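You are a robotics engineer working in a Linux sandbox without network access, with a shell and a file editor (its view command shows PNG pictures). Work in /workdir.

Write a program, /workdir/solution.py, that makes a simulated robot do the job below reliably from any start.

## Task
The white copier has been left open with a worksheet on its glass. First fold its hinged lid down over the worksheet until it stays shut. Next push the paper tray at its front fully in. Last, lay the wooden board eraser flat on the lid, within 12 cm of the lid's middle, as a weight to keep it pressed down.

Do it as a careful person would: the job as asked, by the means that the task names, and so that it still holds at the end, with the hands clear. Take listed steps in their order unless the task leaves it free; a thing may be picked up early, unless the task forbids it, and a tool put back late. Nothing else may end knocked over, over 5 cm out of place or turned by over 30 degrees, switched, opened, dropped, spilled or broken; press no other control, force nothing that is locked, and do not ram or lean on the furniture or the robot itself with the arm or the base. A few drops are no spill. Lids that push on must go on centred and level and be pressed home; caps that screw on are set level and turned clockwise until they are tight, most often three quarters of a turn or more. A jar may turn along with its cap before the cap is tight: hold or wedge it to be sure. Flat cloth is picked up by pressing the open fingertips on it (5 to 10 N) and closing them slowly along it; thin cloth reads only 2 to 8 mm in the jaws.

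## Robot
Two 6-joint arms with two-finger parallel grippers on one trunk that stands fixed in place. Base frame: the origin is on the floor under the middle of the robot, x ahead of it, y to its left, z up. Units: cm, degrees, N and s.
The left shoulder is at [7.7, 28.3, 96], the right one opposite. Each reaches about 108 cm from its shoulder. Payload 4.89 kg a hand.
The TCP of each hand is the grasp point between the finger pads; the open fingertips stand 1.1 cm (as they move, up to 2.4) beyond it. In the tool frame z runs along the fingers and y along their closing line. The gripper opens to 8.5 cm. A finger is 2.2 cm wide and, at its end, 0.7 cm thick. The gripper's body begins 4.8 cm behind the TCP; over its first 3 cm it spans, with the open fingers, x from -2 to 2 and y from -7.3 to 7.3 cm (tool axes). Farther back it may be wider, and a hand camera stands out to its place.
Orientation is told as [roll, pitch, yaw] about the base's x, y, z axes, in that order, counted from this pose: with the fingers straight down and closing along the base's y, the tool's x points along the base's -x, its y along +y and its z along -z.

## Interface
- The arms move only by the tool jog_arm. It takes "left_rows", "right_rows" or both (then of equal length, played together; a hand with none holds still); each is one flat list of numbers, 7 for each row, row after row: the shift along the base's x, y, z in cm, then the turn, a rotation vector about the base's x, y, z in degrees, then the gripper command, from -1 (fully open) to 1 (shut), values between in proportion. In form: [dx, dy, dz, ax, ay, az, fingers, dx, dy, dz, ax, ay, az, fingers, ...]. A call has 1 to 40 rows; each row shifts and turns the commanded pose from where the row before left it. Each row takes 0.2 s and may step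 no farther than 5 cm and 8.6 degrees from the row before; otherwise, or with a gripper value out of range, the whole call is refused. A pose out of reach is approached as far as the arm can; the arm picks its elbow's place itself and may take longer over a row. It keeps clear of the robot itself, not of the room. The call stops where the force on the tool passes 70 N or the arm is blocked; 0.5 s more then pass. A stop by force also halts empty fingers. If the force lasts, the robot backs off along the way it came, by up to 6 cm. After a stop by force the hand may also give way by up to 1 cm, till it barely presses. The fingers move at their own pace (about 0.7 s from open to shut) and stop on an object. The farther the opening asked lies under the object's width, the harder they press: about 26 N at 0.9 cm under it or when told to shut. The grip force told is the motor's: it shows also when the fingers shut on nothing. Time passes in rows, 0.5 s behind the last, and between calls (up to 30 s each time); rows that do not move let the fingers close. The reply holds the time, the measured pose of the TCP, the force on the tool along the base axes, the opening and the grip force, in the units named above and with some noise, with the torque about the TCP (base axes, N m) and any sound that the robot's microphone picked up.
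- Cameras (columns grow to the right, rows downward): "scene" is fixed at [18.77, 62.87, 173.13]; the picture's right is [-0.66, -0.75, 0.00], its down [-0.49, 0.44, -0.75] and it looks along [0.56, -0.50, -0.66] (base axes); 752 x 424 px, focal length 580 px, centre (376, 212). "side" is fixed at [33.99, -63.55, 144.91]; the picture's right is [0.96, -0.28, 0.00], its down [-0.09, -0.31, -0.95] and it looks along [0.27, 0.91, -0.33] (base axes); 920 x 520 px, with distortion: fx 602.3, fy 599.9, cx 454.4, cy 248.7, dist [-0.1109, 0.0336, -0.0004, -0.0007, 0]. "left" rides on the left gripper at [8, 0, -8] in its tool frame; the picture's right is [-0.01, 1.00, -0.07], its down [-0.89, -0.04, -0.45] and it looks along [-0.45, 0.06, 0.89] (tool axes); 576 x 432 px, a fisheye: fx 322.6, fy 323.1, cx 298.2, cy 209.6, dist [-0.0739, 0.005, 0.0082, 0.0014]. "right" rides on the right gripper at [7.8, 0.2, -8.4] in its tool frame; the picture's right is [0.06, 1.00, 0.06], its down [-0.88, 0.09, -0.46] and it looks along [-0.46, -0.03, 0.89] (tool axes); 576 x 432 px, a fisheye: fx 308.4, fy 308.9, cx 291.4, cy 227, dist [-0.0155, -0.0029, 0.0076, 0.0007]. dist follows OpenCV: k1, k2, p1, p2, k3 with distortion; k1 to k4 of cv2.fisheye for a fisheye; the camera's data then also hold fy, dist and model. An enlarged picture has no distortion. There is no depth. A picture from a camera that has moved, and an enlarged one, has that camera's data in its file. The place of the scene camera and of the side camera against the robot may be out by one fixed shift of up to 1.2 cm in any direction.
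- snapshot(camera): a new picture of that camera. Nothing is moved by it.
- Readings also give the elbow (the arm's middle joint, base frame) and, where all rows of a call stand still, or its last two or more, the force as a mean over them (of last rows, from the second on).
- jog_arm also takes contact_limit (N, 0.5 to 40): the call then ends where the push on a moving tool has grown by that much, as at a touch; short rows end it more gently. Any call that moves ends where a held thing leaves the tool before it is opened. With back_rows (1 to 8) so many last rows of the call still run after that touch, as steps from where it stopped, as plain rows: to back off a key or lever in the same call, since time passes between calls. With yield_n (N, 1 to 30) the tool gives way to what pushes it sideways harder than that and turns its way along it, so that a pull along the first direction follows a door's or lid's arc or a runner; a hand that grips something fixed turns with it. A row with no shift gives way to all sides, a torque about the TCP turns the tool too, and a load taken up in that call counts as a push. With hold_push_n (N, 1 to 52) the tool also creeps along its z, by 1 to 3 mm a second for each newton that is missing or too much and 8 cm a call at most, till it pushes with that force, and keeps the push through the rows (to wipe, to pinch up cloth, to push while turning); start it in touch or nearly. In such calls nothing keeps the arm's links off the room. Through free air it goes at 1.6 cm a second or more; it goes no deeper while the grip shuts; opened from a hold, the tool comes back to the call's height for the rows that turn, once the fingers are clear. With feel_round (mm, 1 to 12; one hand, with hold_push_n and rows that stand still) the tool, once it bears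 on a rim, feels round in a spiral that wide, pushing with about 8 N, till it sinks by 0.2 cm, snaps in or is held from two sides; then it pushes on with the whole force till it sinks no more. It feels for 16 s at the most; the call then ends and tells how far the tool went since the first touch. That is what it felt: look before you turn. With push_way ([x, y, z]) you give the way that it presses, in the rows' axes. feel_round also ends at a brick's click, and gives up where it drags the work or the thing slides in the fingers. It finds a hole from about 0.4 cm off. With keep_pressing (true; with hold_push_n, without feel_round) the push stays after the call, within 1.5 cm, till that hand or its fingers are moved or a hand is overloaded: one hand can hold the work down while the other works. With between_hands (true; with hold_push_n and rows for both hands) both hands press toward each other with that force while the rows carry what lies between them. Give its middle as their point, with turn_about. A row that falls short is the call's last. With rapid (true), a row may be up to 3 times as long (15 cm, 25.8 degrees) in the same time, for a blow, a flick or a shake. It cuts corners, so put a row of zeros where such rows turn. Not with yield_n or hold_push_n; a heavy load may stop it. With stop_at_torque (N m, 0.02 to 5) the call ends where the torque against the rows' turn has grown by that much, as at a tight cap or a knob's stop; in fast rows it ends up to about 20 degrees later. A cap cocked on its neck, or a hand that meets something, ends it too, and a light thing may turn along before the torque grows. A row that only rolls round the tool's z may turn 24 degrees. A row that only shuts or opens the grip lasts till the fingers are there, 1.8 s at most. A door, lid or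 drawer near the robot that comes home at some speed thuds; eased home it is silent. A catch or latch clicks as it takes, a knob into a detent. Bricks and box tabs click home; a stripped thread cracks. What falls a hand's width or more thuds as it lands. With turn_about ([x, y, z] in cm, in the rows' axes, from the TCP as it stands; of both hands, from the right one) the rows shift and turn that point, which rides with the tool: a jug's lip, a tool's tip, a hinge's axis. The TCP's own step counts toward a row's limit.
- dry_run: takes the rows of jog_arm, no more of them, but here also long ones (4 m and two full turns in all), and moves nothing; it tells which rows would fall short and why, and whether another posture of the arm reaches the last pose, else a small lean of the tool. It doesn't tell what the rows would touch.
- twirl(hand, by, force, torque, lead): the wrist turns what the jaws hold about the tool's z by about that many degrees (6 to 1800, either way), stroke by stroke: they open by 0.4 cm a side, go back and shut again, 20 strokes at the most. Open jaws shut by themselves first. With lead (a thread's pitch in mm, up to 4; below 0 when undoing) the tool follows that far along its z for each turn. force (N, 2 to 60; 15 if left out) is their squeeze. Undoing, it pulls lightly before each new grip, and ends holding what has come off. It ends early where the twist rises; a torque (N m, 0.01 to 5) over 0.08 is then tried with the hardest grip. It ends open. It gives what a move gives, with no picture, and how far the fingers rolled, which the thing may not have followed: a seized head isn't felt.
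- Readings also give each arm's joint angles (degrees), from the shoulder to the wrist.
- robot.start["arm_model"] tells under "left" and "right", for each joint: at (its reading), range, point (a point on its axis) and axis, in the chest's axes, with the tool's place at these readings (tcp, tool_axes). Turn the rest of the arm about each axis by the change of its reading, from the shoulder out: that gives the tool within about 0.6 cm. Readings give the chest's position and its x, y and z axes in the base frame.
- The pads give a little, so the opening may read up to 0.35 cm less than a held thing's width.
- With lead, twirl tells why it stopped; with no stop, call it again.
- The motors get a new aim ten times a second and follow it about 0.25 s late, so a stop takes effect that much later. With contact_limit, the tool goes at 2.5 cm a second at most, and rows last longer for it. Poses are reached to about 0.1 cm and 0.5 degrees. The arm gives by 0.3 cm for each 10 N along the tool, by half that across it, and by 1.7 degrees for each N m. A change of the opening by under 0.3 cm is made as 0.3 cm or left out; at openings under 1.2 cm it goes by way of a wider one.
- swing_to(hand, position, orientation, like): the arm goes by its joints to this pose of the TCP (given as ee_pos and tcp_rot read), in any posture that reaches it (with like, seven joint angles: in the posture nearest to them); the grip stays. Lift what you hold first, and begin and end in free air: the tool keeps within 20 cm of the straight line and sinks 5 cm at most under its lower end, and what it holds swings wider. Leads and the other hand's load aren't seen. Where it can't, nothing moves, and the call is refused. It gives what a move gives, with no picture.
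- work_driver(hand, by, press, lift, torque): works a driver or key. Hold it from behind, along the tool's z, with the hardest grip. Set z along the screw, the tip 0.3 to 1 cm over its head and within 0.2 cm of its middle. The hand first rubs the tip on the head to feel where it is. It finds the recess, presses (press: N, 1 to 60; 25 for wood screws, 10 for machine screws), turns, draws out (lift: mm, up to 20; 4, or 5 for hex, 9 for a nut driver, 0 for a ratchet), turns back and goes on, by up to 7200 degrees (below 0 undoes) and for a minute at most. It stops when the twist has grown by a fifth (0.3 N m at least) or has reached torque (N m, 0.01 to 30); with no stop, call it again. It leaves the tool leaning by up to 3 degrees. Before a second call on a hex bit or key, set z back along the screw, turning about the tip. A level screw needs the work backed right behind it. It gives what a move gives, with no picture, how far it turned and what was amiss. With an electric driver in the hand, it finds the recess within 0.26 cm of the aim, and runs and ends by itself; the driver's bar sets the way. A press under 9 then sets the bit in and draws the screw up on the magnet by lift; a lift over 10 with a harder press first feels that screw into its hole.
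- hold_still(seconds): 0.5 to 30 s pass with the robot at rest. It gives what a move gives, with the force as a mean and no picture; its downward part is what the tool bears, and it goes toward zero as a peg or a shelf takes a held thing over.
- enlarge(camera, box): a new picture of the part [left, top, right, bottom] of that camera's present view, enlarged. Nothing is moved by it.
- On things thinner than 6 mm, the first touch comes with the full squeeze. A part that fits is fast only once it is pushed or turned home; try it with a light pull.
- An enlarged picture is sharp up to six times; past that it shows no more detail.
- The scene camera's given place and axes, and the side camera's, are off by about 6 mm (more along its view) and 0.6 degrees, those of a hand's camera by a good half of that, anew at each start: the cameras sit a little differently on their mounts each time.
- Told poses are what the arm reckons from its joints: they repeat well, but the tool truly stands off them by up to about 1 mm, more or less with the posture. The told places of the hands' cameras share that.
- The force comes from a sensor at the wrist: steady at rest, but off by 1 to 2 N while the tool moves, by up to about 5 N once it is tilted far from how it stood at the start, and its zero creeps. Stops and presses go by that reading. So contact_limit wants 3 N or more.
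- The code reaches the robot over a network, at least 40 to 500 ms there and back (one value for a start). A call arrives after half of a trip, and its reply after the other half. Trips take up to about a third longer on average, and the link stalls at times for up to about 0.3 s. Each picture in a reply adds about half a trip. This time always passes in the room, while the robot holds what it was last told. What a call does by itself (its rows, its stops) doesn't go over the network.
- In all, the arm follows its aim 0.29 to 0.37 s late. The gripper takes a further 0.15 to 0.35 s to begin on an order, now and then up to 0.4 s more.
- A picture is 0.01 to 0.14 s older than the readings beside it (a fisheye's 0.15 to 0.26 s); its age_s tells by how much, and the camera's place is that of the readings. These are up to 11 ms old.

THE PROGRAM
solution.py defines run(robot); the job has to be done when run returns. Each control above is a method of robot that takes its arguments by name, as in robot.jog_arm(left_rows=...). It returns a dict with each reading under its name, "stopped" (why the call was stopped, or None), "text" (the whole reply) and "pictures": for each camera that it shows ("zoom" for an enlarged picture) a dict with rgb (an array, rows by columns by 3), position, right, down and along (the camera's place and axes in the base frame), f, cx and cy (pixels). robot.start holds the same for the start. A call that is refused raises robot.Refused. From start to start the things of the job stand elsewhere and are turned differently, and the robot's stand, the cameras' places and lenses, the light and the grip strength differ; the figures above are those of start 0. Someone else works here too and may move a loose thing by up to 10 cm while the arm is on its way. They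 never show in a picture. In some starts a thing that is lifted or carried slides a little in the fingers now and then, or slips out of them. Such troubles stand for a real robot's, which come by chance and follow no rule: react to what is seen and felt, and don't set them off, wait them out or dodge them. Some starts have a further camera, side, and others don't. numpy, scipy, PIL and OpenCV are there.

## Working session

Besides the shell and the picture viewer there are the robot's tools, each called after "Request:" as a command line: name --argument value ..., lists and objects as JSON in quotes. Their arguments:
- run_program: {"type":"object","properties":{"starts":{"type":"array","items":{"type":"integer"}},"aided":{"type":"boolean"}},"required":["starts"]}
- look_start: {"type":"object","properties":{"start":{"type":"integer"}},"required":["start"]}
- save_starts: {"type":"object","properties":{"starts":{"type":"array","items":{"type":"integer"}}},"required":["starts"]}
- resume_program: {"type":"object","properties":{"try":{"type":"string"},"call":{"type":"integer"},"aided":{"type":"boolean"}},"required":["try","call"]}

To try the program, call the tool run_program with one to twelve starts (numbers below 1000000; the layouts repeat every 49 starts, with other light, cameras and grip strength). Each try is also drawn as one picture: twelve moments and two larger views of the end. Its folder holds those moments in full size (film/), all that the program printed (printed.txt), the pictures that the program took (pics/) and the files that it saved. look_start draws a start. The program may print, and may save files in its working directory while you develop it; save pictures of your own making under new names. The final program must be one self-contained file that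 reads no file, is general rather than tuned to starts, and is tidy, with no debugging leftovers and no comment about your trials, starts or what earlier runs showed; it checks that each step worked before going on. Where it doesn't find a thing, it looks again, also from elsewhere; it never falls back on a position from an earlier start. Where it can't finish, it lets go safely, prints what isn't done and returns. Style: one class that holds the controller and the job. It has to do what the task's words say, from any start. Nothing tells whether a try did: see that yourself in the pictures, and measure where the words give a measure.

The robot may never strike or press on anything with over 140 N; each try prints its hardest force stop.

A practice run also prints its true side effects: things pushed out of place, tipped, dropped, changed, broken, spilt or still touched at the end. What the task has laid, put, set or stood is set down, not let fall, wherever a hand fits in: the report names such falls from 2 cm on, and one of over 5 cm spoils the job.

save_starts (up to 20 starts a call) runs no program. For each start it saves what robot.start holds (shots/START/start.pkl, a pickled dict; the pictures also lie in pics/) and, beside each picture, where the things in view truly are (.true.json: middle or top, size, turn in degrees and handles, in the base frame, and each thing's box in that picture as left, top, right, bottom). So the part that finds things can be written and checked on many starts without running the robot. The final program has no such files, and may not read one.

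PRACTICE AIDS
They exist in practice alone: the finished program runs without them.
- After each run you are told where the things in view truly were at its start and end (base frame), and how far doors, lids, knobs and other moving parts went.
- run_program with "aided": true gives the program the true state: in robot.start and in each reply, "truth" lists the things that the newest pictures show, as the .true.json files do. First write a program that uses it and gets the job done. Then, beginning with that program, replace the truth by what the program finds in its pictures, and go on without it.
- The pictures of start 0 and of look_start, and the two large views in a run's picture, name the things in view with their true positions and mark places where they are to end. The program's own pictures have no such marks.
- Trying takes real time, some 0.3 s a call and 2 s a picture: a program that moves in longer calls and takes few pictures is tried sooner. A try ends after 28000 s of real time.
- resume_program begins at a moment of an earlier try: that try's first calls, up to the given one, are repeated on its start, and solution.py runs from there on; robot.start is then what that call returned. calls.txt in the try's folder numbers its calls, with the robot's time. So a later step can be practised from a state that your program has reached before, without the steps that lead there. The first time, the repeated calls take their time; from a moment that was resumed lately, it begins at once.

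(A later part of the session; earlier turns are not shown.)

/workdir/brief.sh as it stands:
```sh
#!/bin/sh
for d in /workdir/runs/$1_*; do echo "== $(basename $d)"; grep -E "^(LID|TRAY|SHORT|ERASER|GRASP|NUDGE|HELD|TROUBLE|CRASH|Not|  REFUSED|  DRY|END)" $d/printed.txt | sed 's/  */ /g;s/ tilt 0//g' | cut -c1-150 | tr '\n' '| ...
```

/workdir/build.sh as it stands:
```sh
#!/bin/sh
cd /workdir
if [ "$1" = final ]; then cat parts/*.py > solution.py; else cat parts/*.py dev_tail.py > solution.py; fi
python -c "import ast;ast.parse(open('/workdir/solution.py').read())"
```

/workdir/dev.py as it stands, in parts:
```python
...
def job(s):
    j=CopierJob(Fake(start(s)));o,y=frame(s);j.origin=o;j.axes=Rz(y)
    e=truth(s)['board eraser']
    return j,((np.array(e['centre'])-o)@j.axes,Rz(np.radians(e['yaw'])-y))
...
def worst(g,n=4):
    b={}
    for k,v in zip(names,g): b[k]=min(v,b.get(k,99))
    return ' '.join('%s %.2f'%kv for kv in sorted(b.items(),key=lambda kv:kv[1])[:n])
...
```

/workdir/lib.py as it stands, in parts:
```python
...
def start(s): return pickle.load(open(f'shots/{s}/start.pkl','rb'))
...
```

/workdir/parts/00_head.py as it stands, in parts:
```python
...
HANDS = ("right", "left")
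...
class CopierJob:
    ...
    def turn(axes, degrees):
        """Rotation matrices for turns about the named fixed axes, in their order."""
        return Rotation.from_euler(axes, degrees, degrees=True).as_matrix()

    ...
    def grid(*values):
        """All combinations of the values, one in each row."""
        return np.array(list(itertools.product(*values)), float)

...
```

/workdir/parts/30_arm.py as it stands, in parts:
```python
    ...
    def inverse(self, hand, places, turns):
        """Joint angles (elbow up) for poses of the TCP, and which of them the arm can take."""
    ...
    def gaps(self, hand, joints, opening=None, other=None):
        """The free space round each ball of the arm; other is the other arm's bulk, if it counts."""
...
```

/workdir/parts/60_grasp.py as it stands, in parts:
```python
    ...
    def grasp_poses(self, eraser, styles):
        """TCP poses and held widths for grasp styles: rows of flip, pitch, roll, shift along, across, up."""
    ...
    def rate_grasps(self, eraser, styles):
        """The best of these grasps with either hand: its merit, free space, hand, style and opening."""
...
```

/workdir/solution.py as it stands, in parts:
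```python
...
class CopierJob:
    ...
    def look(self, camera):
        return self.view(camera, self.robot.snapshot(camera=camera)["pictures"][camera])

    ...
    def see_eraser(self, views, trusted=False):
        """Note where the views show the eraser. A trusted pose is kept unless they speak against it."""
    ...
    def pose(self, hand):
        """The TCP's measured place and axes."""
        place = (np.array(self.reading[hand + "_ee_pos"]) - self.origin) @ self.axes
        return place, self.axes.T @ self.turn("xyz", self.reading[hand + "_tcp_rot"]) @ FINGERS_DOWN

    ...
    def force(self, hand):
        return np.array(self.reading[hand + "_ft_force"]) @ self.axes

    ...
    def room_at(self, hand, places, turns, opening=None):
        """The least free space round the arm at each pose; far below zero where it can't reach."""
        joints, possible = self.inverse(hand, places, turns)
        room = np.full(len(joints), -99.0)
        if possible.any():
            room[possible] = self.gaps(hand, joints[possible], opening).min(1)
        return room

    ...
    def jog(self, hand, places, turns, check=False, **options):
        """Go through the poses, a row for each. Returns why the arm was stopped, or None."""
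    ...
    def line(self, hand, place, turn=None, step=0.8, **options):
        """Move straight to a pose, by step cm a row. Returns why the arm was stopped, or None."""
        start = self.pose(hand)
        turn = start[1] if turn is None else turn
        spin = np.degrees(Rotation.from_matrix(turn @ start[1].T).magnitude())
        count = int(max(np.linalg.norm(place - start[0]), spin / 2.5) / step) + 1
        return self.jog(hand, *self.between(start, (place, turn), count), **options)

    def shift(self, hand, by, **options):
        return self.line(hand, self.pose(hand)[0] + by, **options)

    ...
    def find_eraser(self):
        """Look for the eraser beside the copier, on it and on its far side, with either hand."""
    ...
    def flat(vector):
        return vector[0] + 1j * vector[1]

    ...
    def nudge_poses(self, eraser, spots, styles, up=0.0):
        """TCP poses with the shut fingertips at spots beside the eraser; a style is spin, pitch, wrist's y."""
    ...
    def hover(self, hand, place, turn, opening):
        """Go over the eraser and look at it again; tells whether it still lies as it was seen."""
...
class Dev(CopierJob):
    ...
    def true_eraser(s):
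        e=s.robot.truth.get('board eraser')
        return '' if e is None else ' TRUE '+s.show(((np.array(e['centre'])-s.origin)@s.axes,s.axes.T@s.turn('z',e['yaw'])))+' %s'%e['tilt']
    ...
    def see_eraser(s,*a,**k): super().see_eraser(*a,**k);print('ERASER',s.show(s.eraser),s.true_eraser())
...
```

Request:
run_program --starts '[19,23,24,25,26,27,28,29,30,32]' --aided true

```text
start 19: the program ran to its end; ended at 147 s after 63 calls; force stops 0; side effects: none; picture: runs/019_start19/film.png
truly, at the start (base frame, cm): copier lid middle [79.4, -32.1, 103.8], turned to 55.7 degrees (shut 0.0, open 80.0); copier paper tray middle [60.0, -29.6, 81.2], slid to 8.66 (shut 0.0, open 22.0); board eraser middle [72.4, -58.9, 81.9], turned -164.0 degrees
truly, at the end (base frame, cm): copier lid middle [73.9, -32.6, 91.5], turned to -0.0 degrees (shut 0.0, open 80.0); copier paper tray middle [68.6, -28.8, 81.2], slid to 0.0 (shut 0.0, open 22.0); board eraser middle [73.8, -32.3, 94.1], turned -164.0 degrees
truly, parts that move: copier lid turns from 0 (shut) to 80 (open) degrees: 55.7 at the start, -0 to 55.7 on the way, -0 at the end; copier paper tray slides from 0 (shut) to 220 (open) mm: 86.6 at the start, -0 to 86.6 on the way, 0 at the end; copier power key slides from 0 (shut) to 3 (open) mm: -0 at the start, -0 to -0 on the way, -0 at the end; copier copy key slides from 0 (shut) to 3 (open) mm: -0 at the start, -0 to -0 on the way, -0 at the end

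start 23: the program ran to its end; ended at 229 s after 87 calls; force stops 0; side effects: none; picture: runs/019_start23/film.png
truly, at the start (base frame, cm): copier lid middle [92.8, -20.6, 103.2], turned to 51.9 degrees (shut 0.0, open 80.0); copier paper tray middle [73.9, -16.9, 81.2], slid to 9.05 (shut 0.0, open 22.0); board eraser middle [87.3, -47.4, 81.9], turned 7.0 degrees
truly, at the end (base frame, cm): copier lid middle [88.0, -20.8, 91.5], turned to -0.0 degrees (shut 0.0, open 80.0); copier paper tray middle [82.9, -16.7, 81.2], slid to 0.0 (shut 0.0, open 22.0); board eraser middle [88.1, -20.5, 94.1], turned 33.0 degrees
truly, parts that move: copier lid turns from 0 (shut) to 80 (open) degrees: 51.9 at the start, -0 to 51.9 on the way, -0 at the end; copier paper tray slides from 0 (shut) to 220 (open) mm: 90.5 at the start, -0 to 90.5 on the way, 0 at the end; copier power key slides from 0 (shut) to 3 (open) mm: -0 at the start, -0 to -0 on the way, -0 at the end; copier copy key slides from 0 (shut) to 3 (open) mm: -0 at the start, -0 to -0 on the way, -0 at the end

start 24: the program ran to its end; ended at 164 s after 73 calls; force stops 0; side effects: none; picture: runs/019_start24/film.png
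truly, at the start (base frame, cm): copier lid middle [92.9, -1.1, 102.9], turned to 47.8 degrees (shut 0.0, open 80.0); copier paper tray middle [73.1, 2.9, 81.7], slid to 10.78 (shut 0.0, open 22.0); board eraser middle [85.5, -25.5, 82.4], turned 44.0 degrees
truly, at the end (base frame, cm): copier lid middle [88.9, -1.1, 92.0], turned to -0.0 degrees (shut 0.0, open 80.0); copier paper tray middle [83.9, 3.1, 81.7], slid to 0.0 (shut 0.0, open 22.0); board eraser middle [83.2, -21.3, 82.4], turned 3.0 degrees
truly, parts that move: copier lid turns from 0 (shut) to 80 (open) degrees: 47.8 at the start, -0 to 47.8 on the way, -0 at the end; copier paper tray slides from 0 (shut) to 220 (open) mm: 107.8 at the start, -0 to 107.8 on the way, 0 at the end; copier power key slides from 0 (shut) to 3 (open) mm: -0 at the start, -0 to -0 on the way, -0 at the end; copier copy key slides from 0 (shut) to 3 (open) mm: -0 at the start, -0 to -0 on the way, -0 at the end

start 25: the program ran to its end; ended at 159 s after 63 calls; force stops 0; side effects: none; picture: runs/019_start25/film.png
truly, at the start (base frame, cm): copier lid middle [79.6, -36.2, 102.2], turned to 44.1 degrees (shut 0.0, open 80.0); copier paper tray middle [61.0, -30.9, 81.7], slid to 10.55 (shut 0.0, open 22.0); board eraser middle [77.2, -61.4, 82.3], turned 105.0 degrees
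truly, at the end (base frame, cm): copier lid middle [76.3, -36.0, 92.0], turned to -0.0 degrees (shut 0.0, open 80.0); copier paper tray middle [71.5, -31.5, 81.7], slid to 0.0 (shut 0.0, open 22.0); board eraser middle [76.2, -35.7, 94.5], turned 106.0 degrees
truly, parts that move: copier lid turns from 0 (shut) to 80 (open) degrees: 44.1 at the start, -0 to 44.1 on the way, -0 at the end; copier paper tray slides from 0 (shut) to 220 (open) mm: 105.5 at the start, -0 to 105.5 on the way, 0 at the end; copier power key slides from 0 (shut) to 3 (open) mm: -0 at the start, -0 to -0 on the way, -0 at the end; copier copy key slides from 0 (shut) to 3 (open) mm: -0 at the start, -0 to -0 on the way, -0 at the end

start 26: the program ran to its end; ended at 154 s after 63 calls; force stops 0; side effects: none; picture: runs/019_start26/film.png
truly, at the start (base frame, cm): copier lid middle [80.0, -39.2, 101.9], turned to 44.8 degrees (shut 0.0, open 80.0); copier paper tray middle [60.2, -35.4, 81.2], slid to 11.27 (shut 0.0, open 22.0); board eraser middle [74.8, -62.2, 81.9], turned 23.0 degrees
truly, at the end (base frame, cm): copier lid middle [76.5, -39.2, 91.5], turned to -0.0 degrees (shut 0.0, open 80.0); copier paper tray middle [71.4, -35.1, 81.2], slid to 0.0 (shut 0.0, open 22.0); board eraser middle [76.5, -39.2, 94.1], turned 22.0 degrees
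truly, parts that move: copier lid turns from 0 (shut) to 80 (open) degrees: 44.8 at the start, -0 to 44.8 on the way, -0 at the end; copier paper tray slides from 0 (shut) to 220 (open) mm: 112.7 at the start, -0 to 112.7 on the way, 0 at the end; copier power key slides from 0 (shut) to 3 (open) mm: -0 at the start, -0 to -0 on the way, -0 at the end; copier copy key slides from 0 (shut) to 3 (open) mm: -0 at the start, -0 to -0 on the way, -0 at the end

start 27: the program ran to its end; ended at 206 s after 74 calls; force stops 0; side effects: none; picture: runs/019_start27/film.png
truly, at the start (base frame, cm): copier lid middle [81.8, 30.0, 103.2], turned to 54.8 degrees (shut 0.0, open 80.0); copier paper tray middle [63.8, 17.9, 80.7], slid to 10.98 (shut 0.0, open 22.0); board eraser middle [91.5, 4.8, 81.4], turned -171.0 degrees
truly, at the end (base frame, cm): copier lid middle [78.0, 26.3, 91.0], turned to -0.0 degrees (shut 0.0, open 80.0); copier paper tray middle [71.6, 25.8, 80.7], slid to 0.0 (shut 0.0, open 22.0); board eraser middle [77.8, 26.3, 93.6], turned -172.0 degrees
truly, parts that move: copier lid turns from 0 (shut) to 80 (open) degrees: 54.8 at the start, -0 to 54.8 on the way, -0 at the end; copier paper tray slides from 0 (shut) to 220 (open) mm: 109.8 at the start, -0 to 109.8 on the way, 0 at the end; copier power key slides from 0 (shut) to 3 (open) mm: -0 at the start, -0 to -0 on the way, -0 at the end; copier copy key slides from 0 (shut) to 3 (open) mm: -0 at the start, -0 to -0 on the way, -0 at the end

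start 28: the program ran to its end; ended at 188 s after 72 calls; force stops 0; side effects: none; picture: runs/019_start28/film.png
truly, at the start (base frame, cm): copier lid middle [80.0, 26.1, 102.9], turned to 55.6 degrees (shut 0.0, open 80.0); copier paper tray middle [61.5, 16.4, 80.4], slid to 10.0 (shut 0.0, open 22.0); board eraser middle [93.0, 2.3, 81.1], turned 78.0 degrees
truly, at the end (base frame, cm): copier lid middle [75.7, 22.6, 90.7], turned to -0.0 degrees (shut 0.0, open 80.0); copier paper tray middle [69.2, 22.8, 80.4], slid to 0.0 (shut 0.0, open 22.0); board eraser middle [75.5, 22.7, 93.3], turned 78.0 degrees
truly, parts that move: copier lid turns from 0 (shut) to 80 (open) degrees: 55.6 at the start, -0 to 55.6 on the way, -0 at the end; copier paper tray slides from 0 (shut) to 220 (open) mm: 100 at the start, -0 to 100 on the way, 0 at the end; copier power key slides from 0 (shut) to 3 (open) mm: -0 at the start, -0 to -0 on the way, -0 at the end; copier copy key slides from 0 (shut) to 3 (open) mm: -0 at the start, -0 to -0 on the way, -0 at the end

start 29: the program ran to its end; ended at 211 s after 80 calls; force stops 0; side effects: none; picture: runs/019_start29/film.png
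truly, at the start (base frame, cm): copier lid middle [79.0, 25.3, 101.5], turned to 45.0 degrees (shut 0.0, open 80.0); copier paper tray middle [63.7, 16.5, 80.8], slid to 8.64 (shut 0.0, open 22.0); board eraser middle [91.0, 2.7, 81.5], turned 82.0 degrees
truly, at the end (base frame, cm): copier lid middle [76.4, 22.9, 91.1], turned to -0.0 degrees (shut 0.0, open 80.0); copier paper tray middle [69.9, 22.5, 80.8], slid to 0.0 (shut 0.0, open 22.0); board eraser middle [73.3, 20.3, 93.7], turned 82.0 degrees; copier copy key middle [55.7, 32.7, 90.0], slid to -0.0 (shut 0.0, open 0.3)
truly, parts that move: copier lid turns from 0 (shut) to 80 (open) degrees: 45 at the start, -0 to 45 on the way, -0 at the end; copier paper tray slides from 0 (shut) to 220 (open) mm: 86.4 at the start, -0 to 86.4 on the way, 0 at the end; copier power key slides from 0 (shut) to 3 (open) mm: -0 at the start, -0 to -0 on the way, -0 at the end; copier copy key slides from 0 (shut) to 3 (open) mm: -0 at the start, -0 to -0 on the way, -0 at the end

start 30: the program ran to its end; ended at 165 s after 67 calls; force stops 0; side effects: none; picture: runs/019_start30/film.png
truly, at the start (base frame, cm): copier lid middle [92.6, -16.1, 102.9], turned to 48.3 degrees (shut 0.0, open 80.0); copier paper tray middle [73.3, -13.1, 81.6], slid to 10.0 (shut 0.0, open 22.0); board eraser middle [88.5, -39.0, 82.3], turned 13.0 degrees
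truly, at the end (base frame, cm): copier lid middle [88.5, -16.4, 91.9], turned to -0.0 degrees (shut 0.0, open 80.0); copier paper tray middle [83.3, -12.5, 81.6], slid to 0.0 (shut 0.0, open 22.0); board eraser middle [92.4, -38.0, 82.3], turned 25.0 degrees
truly, parts that move: copier lid turns from 0 (shut) to 80 (open) degrees: 48.3 at the start, -0 to 48.3 on the way, -0 at the end; copier paper tray slides from 0 (shut) to 220 (open) mm: 100 at the start, -0 to 100 on the way, 0 at the end; copier power key slides from 0 (shut) to 3 (open) mm: -0 at the start, -0 to -0 on the way, -0 at the end; copier copy key slides from 0 (shut) to 3 (open) mm: -0 at the start, -0 to -0 on the way, -0 at the end

start 32: the program ran to its end; ended at 209 s after 87 calls; force stops 0; side effects: none; picture: runs/019_start32/film.png
truly, at the start (base frame, cm): copier lid middle [105.2, -25.6, 103.5], turned to 55.2 degrees (shut 0.0, open 80.0); copier paper tray middle [85.7, -19.8, 81.0], slid to 9.5 (shut 0.0, open 22.0); board eraser middle [98.7, -49.2, 81.7], turned 2.0 degrees
truly, at the end (base frame, cm): copier lid middle [99.8, -25.2, 91.3], turned to -0.0 degrees (shut 0.0, open 80.0); copier paper tray middle [95.2, -20.6, 81.0], slid to 0.0 (shut 0.0, open 22.0); board eraser middle [95.4, -27.7, 93.9], turned 77.0 degrees
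truly, parts that move: copier lid turns from 0 (shut) to 80 (open) degrees: 55.2 at the start, -0 to 55.2 on the way, -0 at the end; copier paper tray slides from 0 (shut) to 220 (open) mm: 95 at the start, -0 to 95 on the way, 0 at the end; copier copy key slides from 0 (shut) to 3 (open) mm: -0 at the start, -0 to -0 on the way, -0 at the end; copier power key slides from 0 (shut) to 3 (open) mm: -0 at the start, -0 to -0 on the way, -0 at the end
```

```bash
cd /workdir && ./brief.sh 019 | sed 's/HELD[^|]*|//g' ; sed -n '/^SURVEY/,$p' runs/019_start24/printed.txt | cut -c1-170 | grep -v '^ *$'
```

```text
== 019_start19
LID 55.5 55.7|TRAY 8.8 8.66|SHORT 0.12|LID 0.0 -0.0|SHORT -0.44|TRAY 0.6 0.0|ERASER [-18.26 -30.22 -10.45] 10 TRUE [-18.27 -30.28 -10.52] 11 0|GRASP merit 1.32 room 1.75 right [ 0. -14. -4. -0.5 0. 0. ] 6.5 0.4s|ERASER [-18.22 -30.28 -10.45] 10 TRUE [-18.27 -30.28 -10.52] 11 0|ERASER [-14.49 -3.91 1.69] 11 TRUE [-14.48 -3.91 1.68] 11 0|END t 146.5|
== 019_start23
LID 52.5 51.9|TRAY 9.0 9.05|SHORT -0.22|LID 0.0 -0.0|SHORT 0.15|TRAY 0.6 0.0|ERASER [-16.03 -30.64 -10.47] 6 TRUE [-16.1 -30.84 -10.45] 5 0|GRASP merit 0.33 room 0.54 right [ 0. -2. -11.5 -1.8 0. 0. ] 6.5 0.3s|NUDGE right [-30. 0. -24.9] [-23.4 -32.37j -15.02-35.65j] expected [-11.57-29.79j] 29|ERASER [-16.14 -30.85 -10.47] 5 TRUE [-16.1 -30.84 -10.45] 5 0|ERASER [-10.31 -29.96 -10.49] 21 TRUE [-10.36 -29.81 -10.45] 20 0|GRASP merit 0.40 room 0.60 right [ 0. 10. -9. -2.3 0. 0. ] 6.5 0.2s|NUDGE right [ 30. -20. -24.9] [-4.12-32.23j -5.6 -29.62j] expected [-11.01-28.97j] 33|ERASER [-10.18 -29.84 -10.5 ] 21 TRUE [-10.36 -29.81 -10.45] 20 0|ERASER [-11.19 -28.55 -10.52] 32 TRUE [-11.33 -28.58 -10.45] 32 0|GRASP merit 0.48 room 0.91 right [ 0. 8. -9.5 -4.1 0. 0. ] 6.5 0.2s|ERASER [-11.31 -28.51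 -10.52] 32 TRUE [-11.33 -28.58 -10.45] 32 0|ERASER [-14.53 -3.98 1.69] 31 TRUE [-14.48 -3.98 1.75] 31 0|END t 228.4|
== 019_start24
LID 48.0 47.8|TRAY 10.8 10.78|SHORT 0.29|LID 0.0 -0.0|SHORT -0.40|TRAY 0.0 0.0|ERASER [-17.97 -28.59 -10.48] 43 TRUE [-17.96 -28.6 -10.45] 43 0|GRASP merit -2.04 room -0.56 right [ 0. 10. -17. -1.8 0. 0. ] 7.0 0.3s|NUDGE right [-30. -20. -20.1] [-18.71-35.14j -23.43-31.44j] expected [-19.27-26.78j] 14|ERASER [-17.93 -28.64 -10.47] 43 TRUE [-17.96 -28.6 -10.45] 43 0|ERASER [-19.83 -25.94 -10.47] 17 TRUE [-19.92 -25.88 -10.45] 17 0|GRASP merit -0.01 room 0.85 left [ 0. -56. -6.5 -4.1 -1. 0. ] 8.5 0.3s|NUDGE left [-150. -40. -28.5] [-22.2 -31.13j -24.96-28.23j] expected [-20.24-24.65j] 1|ERASER [-19.99 -25.84 -10.47] 17 TRUE [-20.04 -25.87 -10.45] 17 0|ERASER [-20.38 -24.33 -10.47] 2 TRUE [-20.32 -24.36 -10.45] 2 0|GRASP merit -3.82 room -1.10 left [ 0. -50. 17. -3.6 -1. 0. ] 8.5 0.2s|TROUBLE RuntimeError('no hand fits in beside the eraser')|GRASP merit -3.82 room -1.10 left [ 0. -50. 17. -3.6 -1. 0. ] 8.5 0.2s|TROUBLE RuntimeError('no hand fits in beside the eraser')|GRASP merit -3.82 room -1.10 left [ 0. -50. 17. -3.6 -1. 0. ] 8.5 0.2s|TROUBLE RuntimeError('no hand fits in beside the eraser')|Not done: lay the eraser on the lid (no hand fits in beside the eraser).|END t 164.4|
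== 019_start25
LID 43.5 44.1|TRAY 10.6 10.55|SHORT 0.02|LID 0.0 -0.0|SHORT -0.24|TRAY 0.4 0.0|ERASER [-12.14 -29.68 -10.54] -72 TRUE [-12.29 -29.48 -10.54] -72 0|GRASP merit 1.24 room 1.59 right [ 0. 10. -7.5 -0.5 0. 0. ] 6.5 0.4s|ERASER [-12.23 -29.72 -10.51] -71 TRUE [-12.29 -29.48 -10.54] -72 0|ERASER [-14.43 -4.1 1.68] -71 TRUE [-14.59 -3.87 1.66] -71 0|END t 158.6|
== 019_start26
LID 45.0 44.8|TRAY 11.4 11.27|SHORT -0.10|LID 0.0 -0.0|SHORT -0.25|TRAY 0.6 0.0|ERASER [-16.6 -27.25 -10.49] 21 TRUE [-16.85 -27.05 -10.62] 21 0|GRASP merit 0.93 room 1.23 right [ 0. -16. 0. -3.6 0. 0. ] 6.5 0.4s|ERASER [-16.71 -27.06 -10.48] 21 TRUE [-16.85 -27.05 -10.62] 21 0|ERASER [-14.44 -3.97 1.7 ] 21 TRUE [-14.49 -4.11 1.58] 20 0|END t 154.2|
== 019_start27
LID 55.5 54.8|TRAY 11.2 10.98|SHORT 0.04|LID 0.0 -0.0|SHORT -0.36|TRAY 0.4 0.0|ERASER [-20.09 -29.04 -10.46] -38 TRUE [-20.21 -28.97 -10.5 ] -37 0|GRASP merit 1.07 room 1.65 left [ 0. 22. -5. -3.1 0. 0. ] 6.5 0.3s|ERASER [-20.19 -28.99 -10.5 ] -37 TRUE [-20.22 -28.93 -10.51] -36 0|ERASER [-14.43 -4.07 1.7 ] -37 TRUE [-14.5 -4.09 1.69] -37 0|END t 205.4|
== 019_start28
LID 55.5 55.6|TRAY 9.8 10.0|SHORT -0.00|LID 0.0 -0.0|SHORT -0.33|TRAY 0.6 0.0|ERASER [-13.98 -30.96 -10.52] 39 TRUE [-13.86 -30.88 -10.49] 39 0|GRASP merit 1.22 room 2.11 left [ 0. 0. -14. -1.3 0. 0. ] 7.0 0.2s|ERASER [-13.91 -30.9 -10.51] 39 TRUE [-13.9 -30.85 -10.48] 39 0|ERASER [-14.5 -3.97 1.69] 38 TRUE [-14.45 -3.98 1.72] 39 0|END t 188.1|
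== 019_start29
LID 45.0 45.0|TRAY 9.0 8.64|SHORT -0.05|LID 0.0 -0.0|SHORT -0.15|TRAY 16.0 0.0|TROUBLE RuntimeError('the tray did not go fully in')|SHORT -0.15|TRAY 0.4 0.0|ERASER [-17.95 -28.84 -10.45] 38 TRUE [-17.93 -28.85 -10.49] 38 0|GRASP merit 1.08 room 1.46 right [ 0. -6. -11. -1.8 0. 0. ] 6.5 0.2s|ERASER [-17.97 -28.86 -10.46] 38 TRUE [-17.93 -28.85 -10.49] 38 0|ERASER [-18.48 -3.95 1.69] 38 TRUE [-18.42 -3.89 1.71] 38 0|END t 211.1|
== 019_start30
LID 48.0 48.3|TRAY 10.0 10.0|SHORT -0.32|LID 0.0 -0.0|SHORT -0.00|TRAY 0.6 0.0|ERASER [-16.13 -26.91 -10.44] 8 TRUE [-16.06 -26.85 -10.45] 9 0|GRASP merit -2.67 room -0.92 right [ 0. -6. -1. -4.1 0. 0. ] 6.5 0.2s|NUDGE right [-150. -50. -24.9] [-23.55-28.02j -17.34-31.25j] expected [-12.35-26.34j] 26|ERASER [-16.19 -26.97 -10.45] 8 TRUE [-16.06 -26.85 -10.45] 9 0|ERASER [-12.46 -26.34 -10.5 ] 19 TRUE [-12.41 -26.2 -10.45] 20 0|GRASP merit -2.41 room -0.71 right [ 0. 6. -2. -4.1 -1. 0. ] 8.5 0.2s|NUDGE right [ 30. -10. -24.9] [-19.2 -29.78j -17.39-30.64j] expected [-12.-26.18j] 22|ERASER [-12.46 -26.34 -10.5 ] 19 TRUE [-12.41 -26.2 -10.45] 20 0|ERASER [-11.99 -26.01 -10.5 ] 21 TRUE [-12.1 -26.12 -10.45] 21 0|GRASP merit -2.41 room -0.72 right [ 0. 10. 0. -4.1 -1. 0. ] 8.5 0.2s|TROUBLE RuntimeError('no hand fits in beside the eraser')|GRASP merit -2.41 room -0.72 right [ 0. 10. 0. -4.1 -1. 0. ] 8.5 0.2s|TROUBLE RuntimeError('no hand fits in beside the eraser')|GRASP merit -2.41 room -0.72 right [ 0. 10. 0. -4.1 -1. 0. ] 8.5 0.2s|TROUBLE RuntimeError('no hand fits in beside the eraser')|Not done: lay the eraser on the lid (no hand fits in beside the eraser).|END t 164.9|
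== 019_start32
LID 55.5 55.2|TRAY 9.6 9.5|SHORT 0.09|LID 0.0 -0.0|SHORT -0.08|TRAY 0.4 0.0|ERASER [-13.77 -28.19 -10.45] 6 TRUE [-13.74 -28.08 -10.5 ] 6 0|GRASP merit -2.22 room -0.81 right [ 0. -6. -6. -1.8 0. 0. ] 6.5 0.2s|NUDGE right [-150. -30. -24.3] [ -6.09-29.34j -14.29-33.06j] expected [-14.79-27.89j] 7|ERASER None TRUE [-18.92 -28.57 -10.5 ] 6 0|ERASER [-18.85 -28.72 -10.49] 6 TRUE [-18.79 -28.69 -10.49] 6 0|GRASP merit -1.72 room -0.51 right [ 0. -12. -8.5 -2.3 0. 0. ] 6.5 0.2s|NUDGE right [ 90. -60. -22.5] [-24.27-24.97j -23.65-30.93j] expected [-18.03-31.19j] 36|ERASER [-18.69 -28.71 -10.47] 6 TRUE [-18.79 -28.69 -10.49] 6 0|ERASER [-17.68 -31.64 -10.49] 31 TRUE [-17.86 -31.63 -10.49] 31 0|GRASP merit 0.69 room 1.11 right [ 0. 14. -16. -2.3 0. 0. ] 7.0 0.2s|ERASER [-17.8 -31.65 -10.48] 32 TRUE [-17.86 -31.63 -10.49] 31 0|ERASER [-18.53 -7.06 1.7 ] 82 TRUE [-18.53 -7.01 1.71] 81 0|END t 208.7|
SURVEY right [-16.  -23.5  -8.8]
  plan 20 0.1s room 5.82
  81.3 r 28 [-26.17 -18.24  11.29] F [-0.1  0.  -0.9] op 0.0 gap 5.96 
   view 16 right
  plan 17 0.2s room 5.96
  86.5 r 20 [-22.41 -16.19  12.15] F [0.2 0.5 0. ] op 0.0 gap 6.65 
   view 17 right
COPIER share 0.91 [103.09   3.33  92.85] 0.74 ('err', array([-0.11,  0.03, -0.05])) 0.5s
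    fit [-17.97 -28.59 -10.48] 43 tilt 0 shown 118 share 0.98 backing 37.6
    fit [-11.09 -24.26   1.7 ] 0 tilt 0 shown 122 share 0.00 backing 0.0
ERASER [-17.97 -28.59 -10.48] 43 tilt 0  TRUE [-17.96 -28.6  -10.45] 43 tilt 0 0
GRASP merit -2.04 room -0.56 right [  0.   10.  -17.   -1.8   0.    0. ] 7.0 0.3s
NUDGE right [-30.  -20.  -20.1] [-18.71-35.14j -23.43-31.44j] expected [-19.27-26.78j] 14
  plan 18 0.1s room 0.64
  95.3 r 16 [-20.28 -29.34   4.39] F [0.6 0.3 0. ] op 0.0 gap 3.14 
  101.0 r 18 [-19.19 -34.13  -4.17] F [ 0.3  0.6 -0.1] op 0.0 gap 0.70 15
   view 18 right
    fit [-17.93 -28.64 -10.47] 43 tilt 0 shown 43 share 0.96 backing 6.2
    fit [-17.91 -28.65 -10.49] 43 tilt 0 shown 43 share 0.96 backing 6.2
    fit [-30.4 -36.4   1.7] 0 tilt 0 shown 0 share 0.00 backing 0.0
ERASER [-17.93 -28.64 -10.47] 43 tilt 0  TRUE [-17.96 -28.6  -10.45] 43 tilt 0 0
  104.1 r 10 [-19.18 -34.16  -8.1 ] F [ 0.7 -0.1  2.5] op 0.0 gap 0.58 5
  108.3 r 17 [-23.85 -30.65  -8.04] F [ 0.2  0.3 -0.1] op 0.0 gap 0.55 8
  109.2 r 1 [-23.62 -30.82  -8.06] F [ 0.   0.4 -0.6] op 0.0 gap 0.64 
  111.0 r 5 [-23.55 -30.81  -4.18] F [ 0.   0.3 -0.5] op 0.0 gap 0.63 
   view 19 right
    fit [-19.83 -25.94 -10.47] 17 tilt 0 shown 64 share 0.94 backing 9.1
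    fit [-19.81 -25.95 -10.5 ] 17 tilt 0 shown 64 share 0.94 backing 9.1
    fit [-30.4 -36.4   1.7] 0 tilt 0 shown 0 share 0.00 backing 0.0
ERASER [-19.83 -25.94 -10.47] 17 tilt 0  TRUE [-19.92 -25.88 -10.45] 17 tilt 0 0
GRASP merit -0.01 room 0.85 left [  0.  -56.   -6.5  -4.1  -1.    0. ] 8.5 0.3s
NUDGE left [-150.   -40.   -28.5] [-22.2 -31.13j -24.96-28.23j] expected [-20.24-24.65j] 1
SURVEY left [-16.  -23.5  -8.8]
  plan 34 0.2s room 0.63
  117.7 r 14 [-24.98 -25.59   4.86] F [-0.2 -0.2 -0.8] op 0.0 gap 2.91 15
  123.6 r 25 [-77.07 -17.21  42.52] F [-0.1 -0.2 -0.1] op 0.0 gap 7.00 
  plan 32 0.0s room 7.00
  128.7 l 21 [-25.1  -17.92  12.41] F [-0.1 -0.6  0.4] op 8.53 gap 7.00 
   view 20 left
  plan 24 0.2s room 6.90
  137.2 l 36 [-30.36 -24.82   9.99] F [-3.7 -0.5  0.8] op 8.53 gap 6.81 
   view 21 left
COPIER share 0.91 [103.17   3.35  92.85] 0.82 ('err', array([-0.03,  0.05, -0.05])) 0.6s
  140.5 l 4 [-30.47 -24.78   9.99] F [-3.7 -0.1  0.9] op 0.0 gap 6.94 
  plan 14 0.1s room 2.98
  144.7 l 16 [-23.32 -30.95  -4.17] F [-2.3 -0.9  2. ] op 0.0 gap 2.97 
   view 22 left
    fit [-19.99 -25.84 -10.47] 17 tilt 0 shown 58 share 0.97 backing 14.2
    fit [-19.99 -25.84 -10.5 ] 17 tilt 0 shown 58 share 0.97 backing 14.2
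    fit [-18.  -20.    1.7] 5 tilt 0 shown 7 share 0.00 backing 0.0
ERASER [-19.99 -25.84 -10.47] 17 tilt 0  TRUE [-20.04 -25.87 -10.45] 17 tilt 0 0
  147.9 l 10 [-23.35 -30.91  -8.18] F [-3.  -0.4  1.3] op 0.0 gap 2.72 5
  150.8 l 11 [-25.95 -28.31  -8.1 ] F [-3.6 -0.   1.3] op 0.0 gap 2.45 8
  151.8 l 1 [-25.73 -28.52  -8.13] F [-3.2 -0.6  1.4] op 0.0 gap 2.46 
  153.6 l 5 [-25.75 -28.6   -4.18] F [-3.1 -0.1  1.2] op 0.0 gap 2.48 
   view 23 left
    fit [-20.38 -24.33 -10.47] 2 tilt 0 shown 55 share 0.96 backing 19.6
    fit [-20.38 -24.33 -10.49] 2 tilt 0 shown 55 share 0.96 backing 19.6
    fit [-25.44 -29.64   1.7 ] 89 tilt 0 shown 9 share 0.55 backing 0.8
ERASER [-20.38 -24.33 -10.47] 2 tilt 0  TRUE [-20.32 -24.36 -10.45] 2 tilt 0 0
GRASP merit -3.82 room -1.10 left [  0.  -50.   17.   -3.6  -1.    0. ] 8.5 0.2s
TROUBLE RuntimeError('no hand fits in beside the eraser')
GRASP merit -3.82 room -1.10 left [  0.  -50.   17.   -3.6  -1.    0. ] 8.5 0.2s
TROUBLE RuntimeError('no hand fits in beside the eraser')
GRASP merit -3.82 room -1.10 left [  0.  -50.   17.   -3.6  -1.    0. ] 8.5 0.2s
TROUBLE RuntimeError('no hand fits in beside the eraser')
Not done: lay the eraser on the lid (no hand fits in beside the eraser).
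WITHDRAW
  plan 47 0.3s room 2.48
  164.4 l 38 [-67.49  13.37  38.49] F [ 0.2  0.2 -0.4] op 0.0 gap 7.00 
END t 164.4
```

```bash
cd /workdir && cat > t.py <<'EOF'
from dev import *
np.set_printoptions(precision=1,suppress=True,linewidth=200)
m=start(0)['arm_model']['right']
for k in m: print(k,np.array(m[k]).round(2).tolist())
for s in range(36):
    j,e=job(s);print(s,*[((j.base[h]-j.origin)@j.axes)[:2] for h in HANDS],e[0][:2],'%.0f'%((np.degrees(np.arctan2(e[1][1,0],e[1][0,0]))+90)%180-90),end=' | ' if s%2==0 else '\n')
EOF
python t.py; grep -l swing_to *.py runs/*/calls.txt | head
```

```text
at [33.06, 6.47, 0.0, 50.03, 56.52, 90.01, 33.09]
range [[-170.0, 170.0], [-95.0, 112.0], [0.0, 0.0], [2.0, 164.0], [-66.0, 273.0], [-170.0, 170.0], [-175.0, 175.0]]
point [[6.0, -42.0, 0.0], [-1.53, -30.43, 0.0], [-1.53, -30.43, 0.0], [9.63, -38.8, 42.23], [37.03, -20.96, 63.86], [30.1, -10.32, 63.86], [38.49, -4.86, 53.86]]
axis [[0.0, 0.0, 1.0], [-0.55, 0.84, 0.0], [0.0, 0.0, 0.0], [-0.55, 0.84, 0.0], [0.55, -0.84, 0.0], [-0.84, -0.55, -0.0], [0.0, 0.0, -1.0]]Traceback (most recent call last):
  File "/workdir/t.py", line 4, in <module>
    for k in m: print(k,np.array(m[k]).round(2).tolist())
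                        ~~~~~~~~~~~~~~~~~~~~^^^
numpy._core._exceptions._UFuncOutputCastingError: Cannot cast ufunc 'multiply' output from dtype('float64') to dtype('bool') with casting rule 'same_kind'
```

View /workdir/runs/019_start30/film.png

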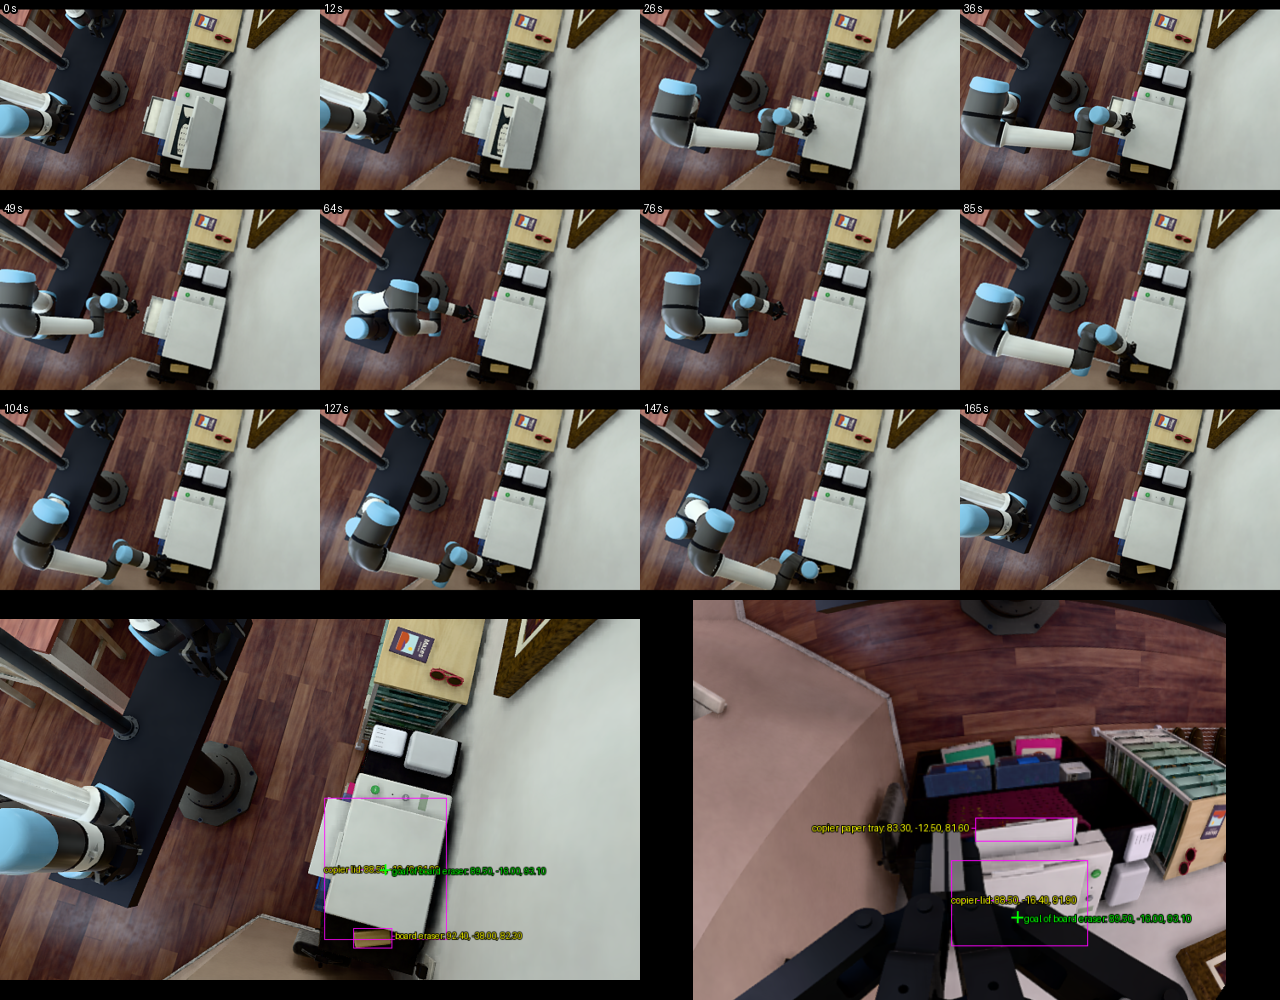

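```bash
cd /workdir && cat > t.py <<'EOF'
from dev import *
from multiprocessing import Pool
np.set_printoptions(precision=1,suppress=True,linewidth=200)
for s in range(36):
    j,e=job(s);print(s,*[((j.base[h]-j.origin)@j.axes)[:2].round().astype(int) for h in HANDS],e[0][:2],'%.0f'%((np.degrees(np.arctan2(e[1][1,0],e[1][0,0]))+90)%180-90),end=' | ' if s%3<2 else '\n')
def one(s):
    j,e=job(s);j.lid_angle=0;R=[]
    styles=j.grid((0,180),range(-72,73,8),range(-24,25,4),(-3.6,0,3.6),[0],[0])
    for x,y,a in j.grid((-25,-23.5,-22,-19,-15,-11),(-27,-28.5,-30,-31.5),range(-90,90,15)):
        E=(np.array([x,y,-10.5]),j.turn('z',a))
        if y+5.5*abs(E[1][1,0])+2.3*abs(E[1][0,0])>-21.7: continue
        R.append((j.rate_grasps(E,styles),(x,y,a),E))
    R.sort(key=lambda r:-r[0][0]);o='start %d, n room>0.5: %d\n'%(s,sum(r[0][1]>.5 for r in R));seen={}
    for g,p,E in R:
        seen[p[0]]=seen.get(p[0],0)+1
        if seen[p[0]]>2: continue
        P,T,_=j.grasp_poses(E,g[3][None]);q=j.inverse(g[2],P,T)[0]
        o+='  %s m%.2f r%.2f %s %s %s\n'%(np.array(p),g[0],g[1],g[2][0],g[3],worst(j.gaps(g[2],q,g[4])[0],3))
    return o
for o in Pool(2).map(one,(9,30,24,20)): print(o,end='')
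EOF
export OMP_NUM_THREADS=1; time python t.py
```

```text
0 [-115   -7] [-56  52] [-18.7 -29.1] 43 | 1 [-87  -8] [-78  75] [-20.6 -29. ] 56 | 2 [-88  -4] [-78  79] [-21.5 -29.1] 1
3 [-111  -13] [-55  50] [-20.2 -28.9] 16 | 4 [-90 -16] [-84  68] [-14.2 -28.9] -43 | 5 [-97 -22] [-91  62] [-11.5 -29.1] -2
6 [-116  -18] [-60  44] [-11.5 -26.8] -16 | 7 [-86 -10] [-84  74] [-14.6 -29.2] 73 | 8 [-105  -27] [-98  56] [-17.9 -28.8] 87
9 [-101  -42] [-92  41] [-11.1 -31.8] 1 | 10 [-99 -25] [-104   58] [-12.  -29.7] -3 | 11 [-81  -6] [-90  78] [-20.6 -26.9] 12
12 [-113   -4] [-55  57] [-15.6 -26.3] 6 | 13 [-99 -25] [-89  58] [-17.9 -29.9] 78 | 14 [-76  -6] [-81  78] [-13.8 -27.3] 19
15 [-109    2] [-51  63] [-21.7 -28.1] -32 | 16 [-96 -26] [-101   58] [-11.5 -30. ] -27 | 17 [-98 -28] [-100   56] [-16.6 -29.9] -32
18 [-114    0] [-60  64] [-22. -31.] 16 | 19 [-83  -8] [-75  76] [-18.3 -30.3] 11 | 20 [-99 -29] [-98  55] [-16.9 -27.8] -14
21 [-107   -3] [-54  62] [ -9.1 -29.2] -89 | 22 [-76 -19] [-82  65] [-13.1 -27.6] -8 | 23 [-97 -23] [-94  61] [-15.8 -30.8] 5
24 [-98 -44] [-97  40] [-18.1 -28.6] 43 | 25 [-84 -14] [-89  70] [-12.1 -29.6] -72 | 26 [-85  -5] [-83  79] [-16.6 -27.2] 22
27 [-113   -1] [-54  58] [-20.1 -28.9] -36 | 28 [-109  -10] [-56  55] [-13.9 -30.9] 39 | 29 [-110   -2] [-52  58] [-17.9 -28.9] 38
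30 [-98 -24] [-93  60] [-15.9 -26.9] 9 | 31 [-85  -8] [-75  75] [-19.6 -29.9] 6 | 32 [-107  -28] [-113   56] [-13.6 -28.3] 6
33 [-110    5] [-50  63] [-16.2 -30.3] 4 | 34 [-85 -12] [-78  72] [-17.  -27.4] 10 | 35 [-131  -21] [-75  42] [-15.1 -27. ] 15
start 9, n room>0.5: 144
  [-25.  -31.5   0. ] m1.28 r1.87 l [  0. -24.  -8.   0.   0.   0.] cpl 1.96 tip 2.15 pad 3.11
  [-25.  -31.5  15. ] m1.26 r2.11 l [  0. -24. -12.   0.   0.   0.] tip 2.11 cpl 2.89 pad 2.97
  [-23.5 -31.5  15. ] m1.21 r2.09 l [  0. -32. -12.   0.   0.   0.] tip 2.09 pad 2.92 cpl 3.16
  [-23.5 -31.5   0. ] m1.21 r1.79 l [  0. -32.  -8.   0.   0.   0.] cpl 2.02 tip 2.12 cap 3.05
  [-22.  -31.5   0. ] m1.21 r1.76 l [  0. -32.  -8.   0.   0.   0.] cpl 2.02 tip 2.12 cap 2.30
  [-22. -30.  15.] m1.18 r2.08 l [  0. -48.  -8.   0.   0.   0.] tip 2.08 cam 2.20 cpl 2.70
  [-19.  -31.5   0. ] m0.95 r1.76 l [  0.  -32.   -8.   -3.6   0.    0. ] cpl 2.02 tip 2.12 cap 2.58
  [-19. -30.  15.] m0.92 r2.06 l [  0.  -48.   -8.   -3.6   0.    0. ] tip 2.06 cam 2.24 pad 2.88
  [-15.  -31.5   0. ] m0.41 r0.97 l [  0.  -56.   -4.   -3.6   0.    0. ] cap 0.97 tip 1.59 cam 1.68
  [-15. -30.   0.] m0.31 r0.86 l [  0.  -56.    0.   -3.6   0.    0. ] cap 0.86 tip 1.27 cpl 1.65
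  [-11.  -31.5 -30. ] m-0.79 r-0.06 r [  0. -40.  -4.   0.   0.   0.] bump -0.06 cpl -0.02 w3c 0.09
  [-11.  -31.5 -45. ] m-1.00 r-0.14 r [180. -40.   8.   0.   0.   0.] w3c -0.07 blk -0.04 bump 0.25
start 30, n room>0.5: 198
  [-25.  -31.5 -45. ] m1.23 r1.47 r [  0. -24.   0.   0.   0.   0.] cpl 1.47 tip 1.65 bump 2.24
  [-23.5 -31.5 -45. ] m1.23 r1.47 r [  0. -24.   0.   0.   0.   0.] cpl 1.47 tip 1.65 cam 1.67
  [-25.  -31.5 -75. ] m1.18 r1.25 r [180. -16.   4.   0.   0.   0.] blk 1.25 cap 1.42 bump 1.46
  [-23.5 -31.5 -75. ] m1.18 r1.25 r [180. -16.   4.   0.   0.   0.] blk 1.25 cap 1.37 bump 1.40
  [-22.  -31.5 -75. ] m1.18 r1.25 r [180. -16.   4.   0.   0.   0.] blk 1.25 cap 1.32 bump 1.35
  [-22.  -31.5 -45. ] m1.12 r1.25 r [180. -16.  -8.   0.   0.   0.] blk 1.25 cpl 1.59 bump 2.06
  [-19.  -31.5 -45. ] m1.12 r1.25 r [180. -16.  -8.   0.   0.   0.] blk 1.25 cpl 1.59 bump 1.97
  [-19.  -31.5  45. ] m1.12 r1.25 r [ 0. 16. -8.  0.  0.  0.] blk 1.25 cpl 1.59 bump 1.85
  [-15.  -31.5 -45. ] m1.12 r1.25 r [180. -16.  -8.   0.   0.   0.] blk 1.25 cpl 1.59 bump 1.86
  [-15.  -31.5  45. ] m1.12 r1.25 r [ 0. 16. -8.  0.  0.  0.] blk 1.25 cpl 1.59 bump 1.74
  [-11.  -31.5 -45. ] m1.12 r1.25 r [180. -16.  -8.   0.   0.   0.] blk 1.25 cpl 1.59 bump 1.75
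  [-11.  -31.5 -60. ] m1.09 r2.06 r [180.  -32.    4.    3.6   0.    0. ] blk 2.06 tip 2.17 w1 2.20
start 24, n room>0.5: 111
  [-25.  -31.5   0. ] m1.24 r2.04 l [  0. -40.  -8.   0.   0.   0.] tip 2.10 cpl 2.64 pad 2.98
  [-25. -30.  15.] m1.18 r2.08 l [  0. -48.  -8.   0.   0.   0.] tip 2.08 pad 2.88 cpl 2.94
  [-23.5 -31.5   0. ] m1.15 r1.99 l [  0. -48.  -8.   0.   0.   0.] tip 2.06 cpl 2.57 pad 2.88
  [-23.5 -31.5 -45. ] m1.11 r1.44 l [  0. -32.   8.   0.   0.   0.] cpl 1.44 tip 1.47 pad 2.06
  [-22.  -31.5   0. ] m1.06 r1.68 l [  0. -48.  -8.   0.   0.   0.] tip 2.06 cpl 2.23 pad 2.88
  [-22.  -31.5 -15. ] m0.99 r1.22 l [  0. -48.   0.   0.   0.   0.] tip 1.22 cpl 1.24 pad 2.01
  [-19.  -31.5   0. ] m0.84 r1.81 l [  0.  -48.   -8.   -3.6   0.    0. ] tip 2.06 cpl 2.36 pad 2.88
  [-19. -30.   0.] m0.76 r1.31 l [  0.  -48.    0.   -3.6   0.    0. ] tip 1.31 cpl 1.76 pad 2.02
  [-15.  -31.5 -45. ] m-1.28 r-0.34 r [180. -32.   0.   0.   0.   0.] elb -0.32 fore -0.31 bump -0.31
  [-15.  -31.5 -30. ] m-1.30 r0.10 l [  0.  -48.   20.   -3.6   0.    0. ] cap 0.10 cpl 0.30 cam 0.61
  [-11.  -31.5 -45. ] m-2.58 r-0.97 r [180. -40.   0.   0.   0.   0.] w3c -0.97 elb -0.86 blk -0.80
  [-11.  -31.5 -30. ] m-2.63 r-0.91 r [  0. -40. -12.   0.   0.   0.] w3c -0.86 cpl -0.76 elb -0.76
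start 20, n room>0.5: 168
  [-25. -30. -60.] m1.03 r1.34 r [  0. -24.  12.   0.   0.   0.] cpl 1.45 w3d 1.58 bump 1.61
  [-25.  -31.5 -45. ] m1.02 r1.09 r [  0. -24.  -4.   0.   0.   0.] cpl 1.09 w3d 1.72 bump 1.92
  [-23.5 -31.5 -45. ] m1.02 r1.09 r [  0. -24.  -4.   0.   0.   0.] cpl 1.09 cam 1.44 brk 1.47
  [-11.  -31.5 -60. ] m1.01 r1.74 r [180.  -32.    0.    3.6   0.    0. ] blk 1.74 bump 1.88 w3c 1.98
  [-23.5 -30.  -90. ] m0.95 r1.40 r [180.  -24.    0.    3.6   0.    0. ] blk 1.40 bump 1.77 tip 2.21
  [-22. -30. -90.] m0.95 r1.40 r [180.  -24.    0.    3.6   0.    0. ] blk 1.40 bump 1.75 tip 2.21
  [-19. -30. -90.] m0.95 r1.40 r [180.  -24.    0.    3.6   0.    0. ] blk 1.40 bump 1.70 tip 2.21
  [-15. -30. -90.] m0.95 r1.40 r [180.  -24.    0.    3.6   0.    0. ] blk 1.40 bump 1.65 tip 2.21
  [-11. -30. -90.] m0.95 r1.40 r [180.  -24.    0.    3.6   0.    0. ] blk 1.40 bump 1.60 cap 2.17
  [-22.  -31.5 -45. ] m0.94 r1.74 r [180.  -32.   -8.    3.6   0.    0. ] w3c 1.74 blk 1.76 w3d 2.08
  [-19.  -31.5 -45. ] m0.94 r1.74 r [180.  -32.   -8.    3.6   0.    0. ] w3c 1.74 blk 1.76 w3d 2.08
  [-15.  -31.5 -45. ] m0.94 r1.74 r [180.  -32.   -8.    3.6   0.    0. ] w3c 1.74 blk 1.76 w3d 2.08
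real	0m11.672s
user	0m20.933s
sys	0m1.616s
```

```bash
cd /workdir && cat > probe2.py <<'EOF'

def probe(s):
    s.find_eraser()
    for along,way,F,pitch in ((-3,-3.5,6,-35),(0,3.5,10,0),(0,-2j,5,-15)):
        e=s.eraser;hd=s.flat(e[1][:,0]);hd*=np.sign(hd.real);a=s.flat(e[0])+along*hd
        if way==-2j and a.imag<-29: way=2j
        b=a+way
        st=s.grid(range(-150,181,30),range(-60,31,10),(-32,-30,*np.arange(-28.5,-20,.6),-18));opt=[]
        for h in HANDS:
            r=np.min([s.room_at(h,*s.nudge_poses(e,p,st,u),0.) for p in (a,b) for u in (1.6,4.5)],0)
            m=np.minimum(r,1)-abs(st[:,1]-pitch)/200;opt.append((m.max()+.1*(h==s.working),r[m.argmax()],h,st[m.argmax()]))
        _,r,h,style=max(opt,key=lambda o:o[0]);print('DRAG',h,style,'room %.2f'%r,along,way,F)
        if r<.4: continue
        P,T=s.nudge_poses(e,np.array([a]),style);s.hover(h,P[0]+4.5*Z,T[0],0.)
        s.line(h,P[0]+.5*Z,T[0],step=.15,contact_limit=4);p=s.pose(h)[0]
        pl=np.vstack([[p]*6,np.linspace(p,p+[way.real,way.imag,0],13)[1:]])
        s.jog(h,pl,T[0],hold_push_n=F,push_way=[0,0,-1]);print('DRAGGED',s.pose(h)[0]-p,s.force(h))
        s.shift(h,3*Z);s.see_eraser([s.look(h)]);s.look('scene');print('AFTER',s.true_eraser())
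        if s.eraser is None: s.find_eraser()
Dev.lay_eraser=probe
EOF
./build.sh; cat probe2.py >> solution.py
```

```text
(no output)
```

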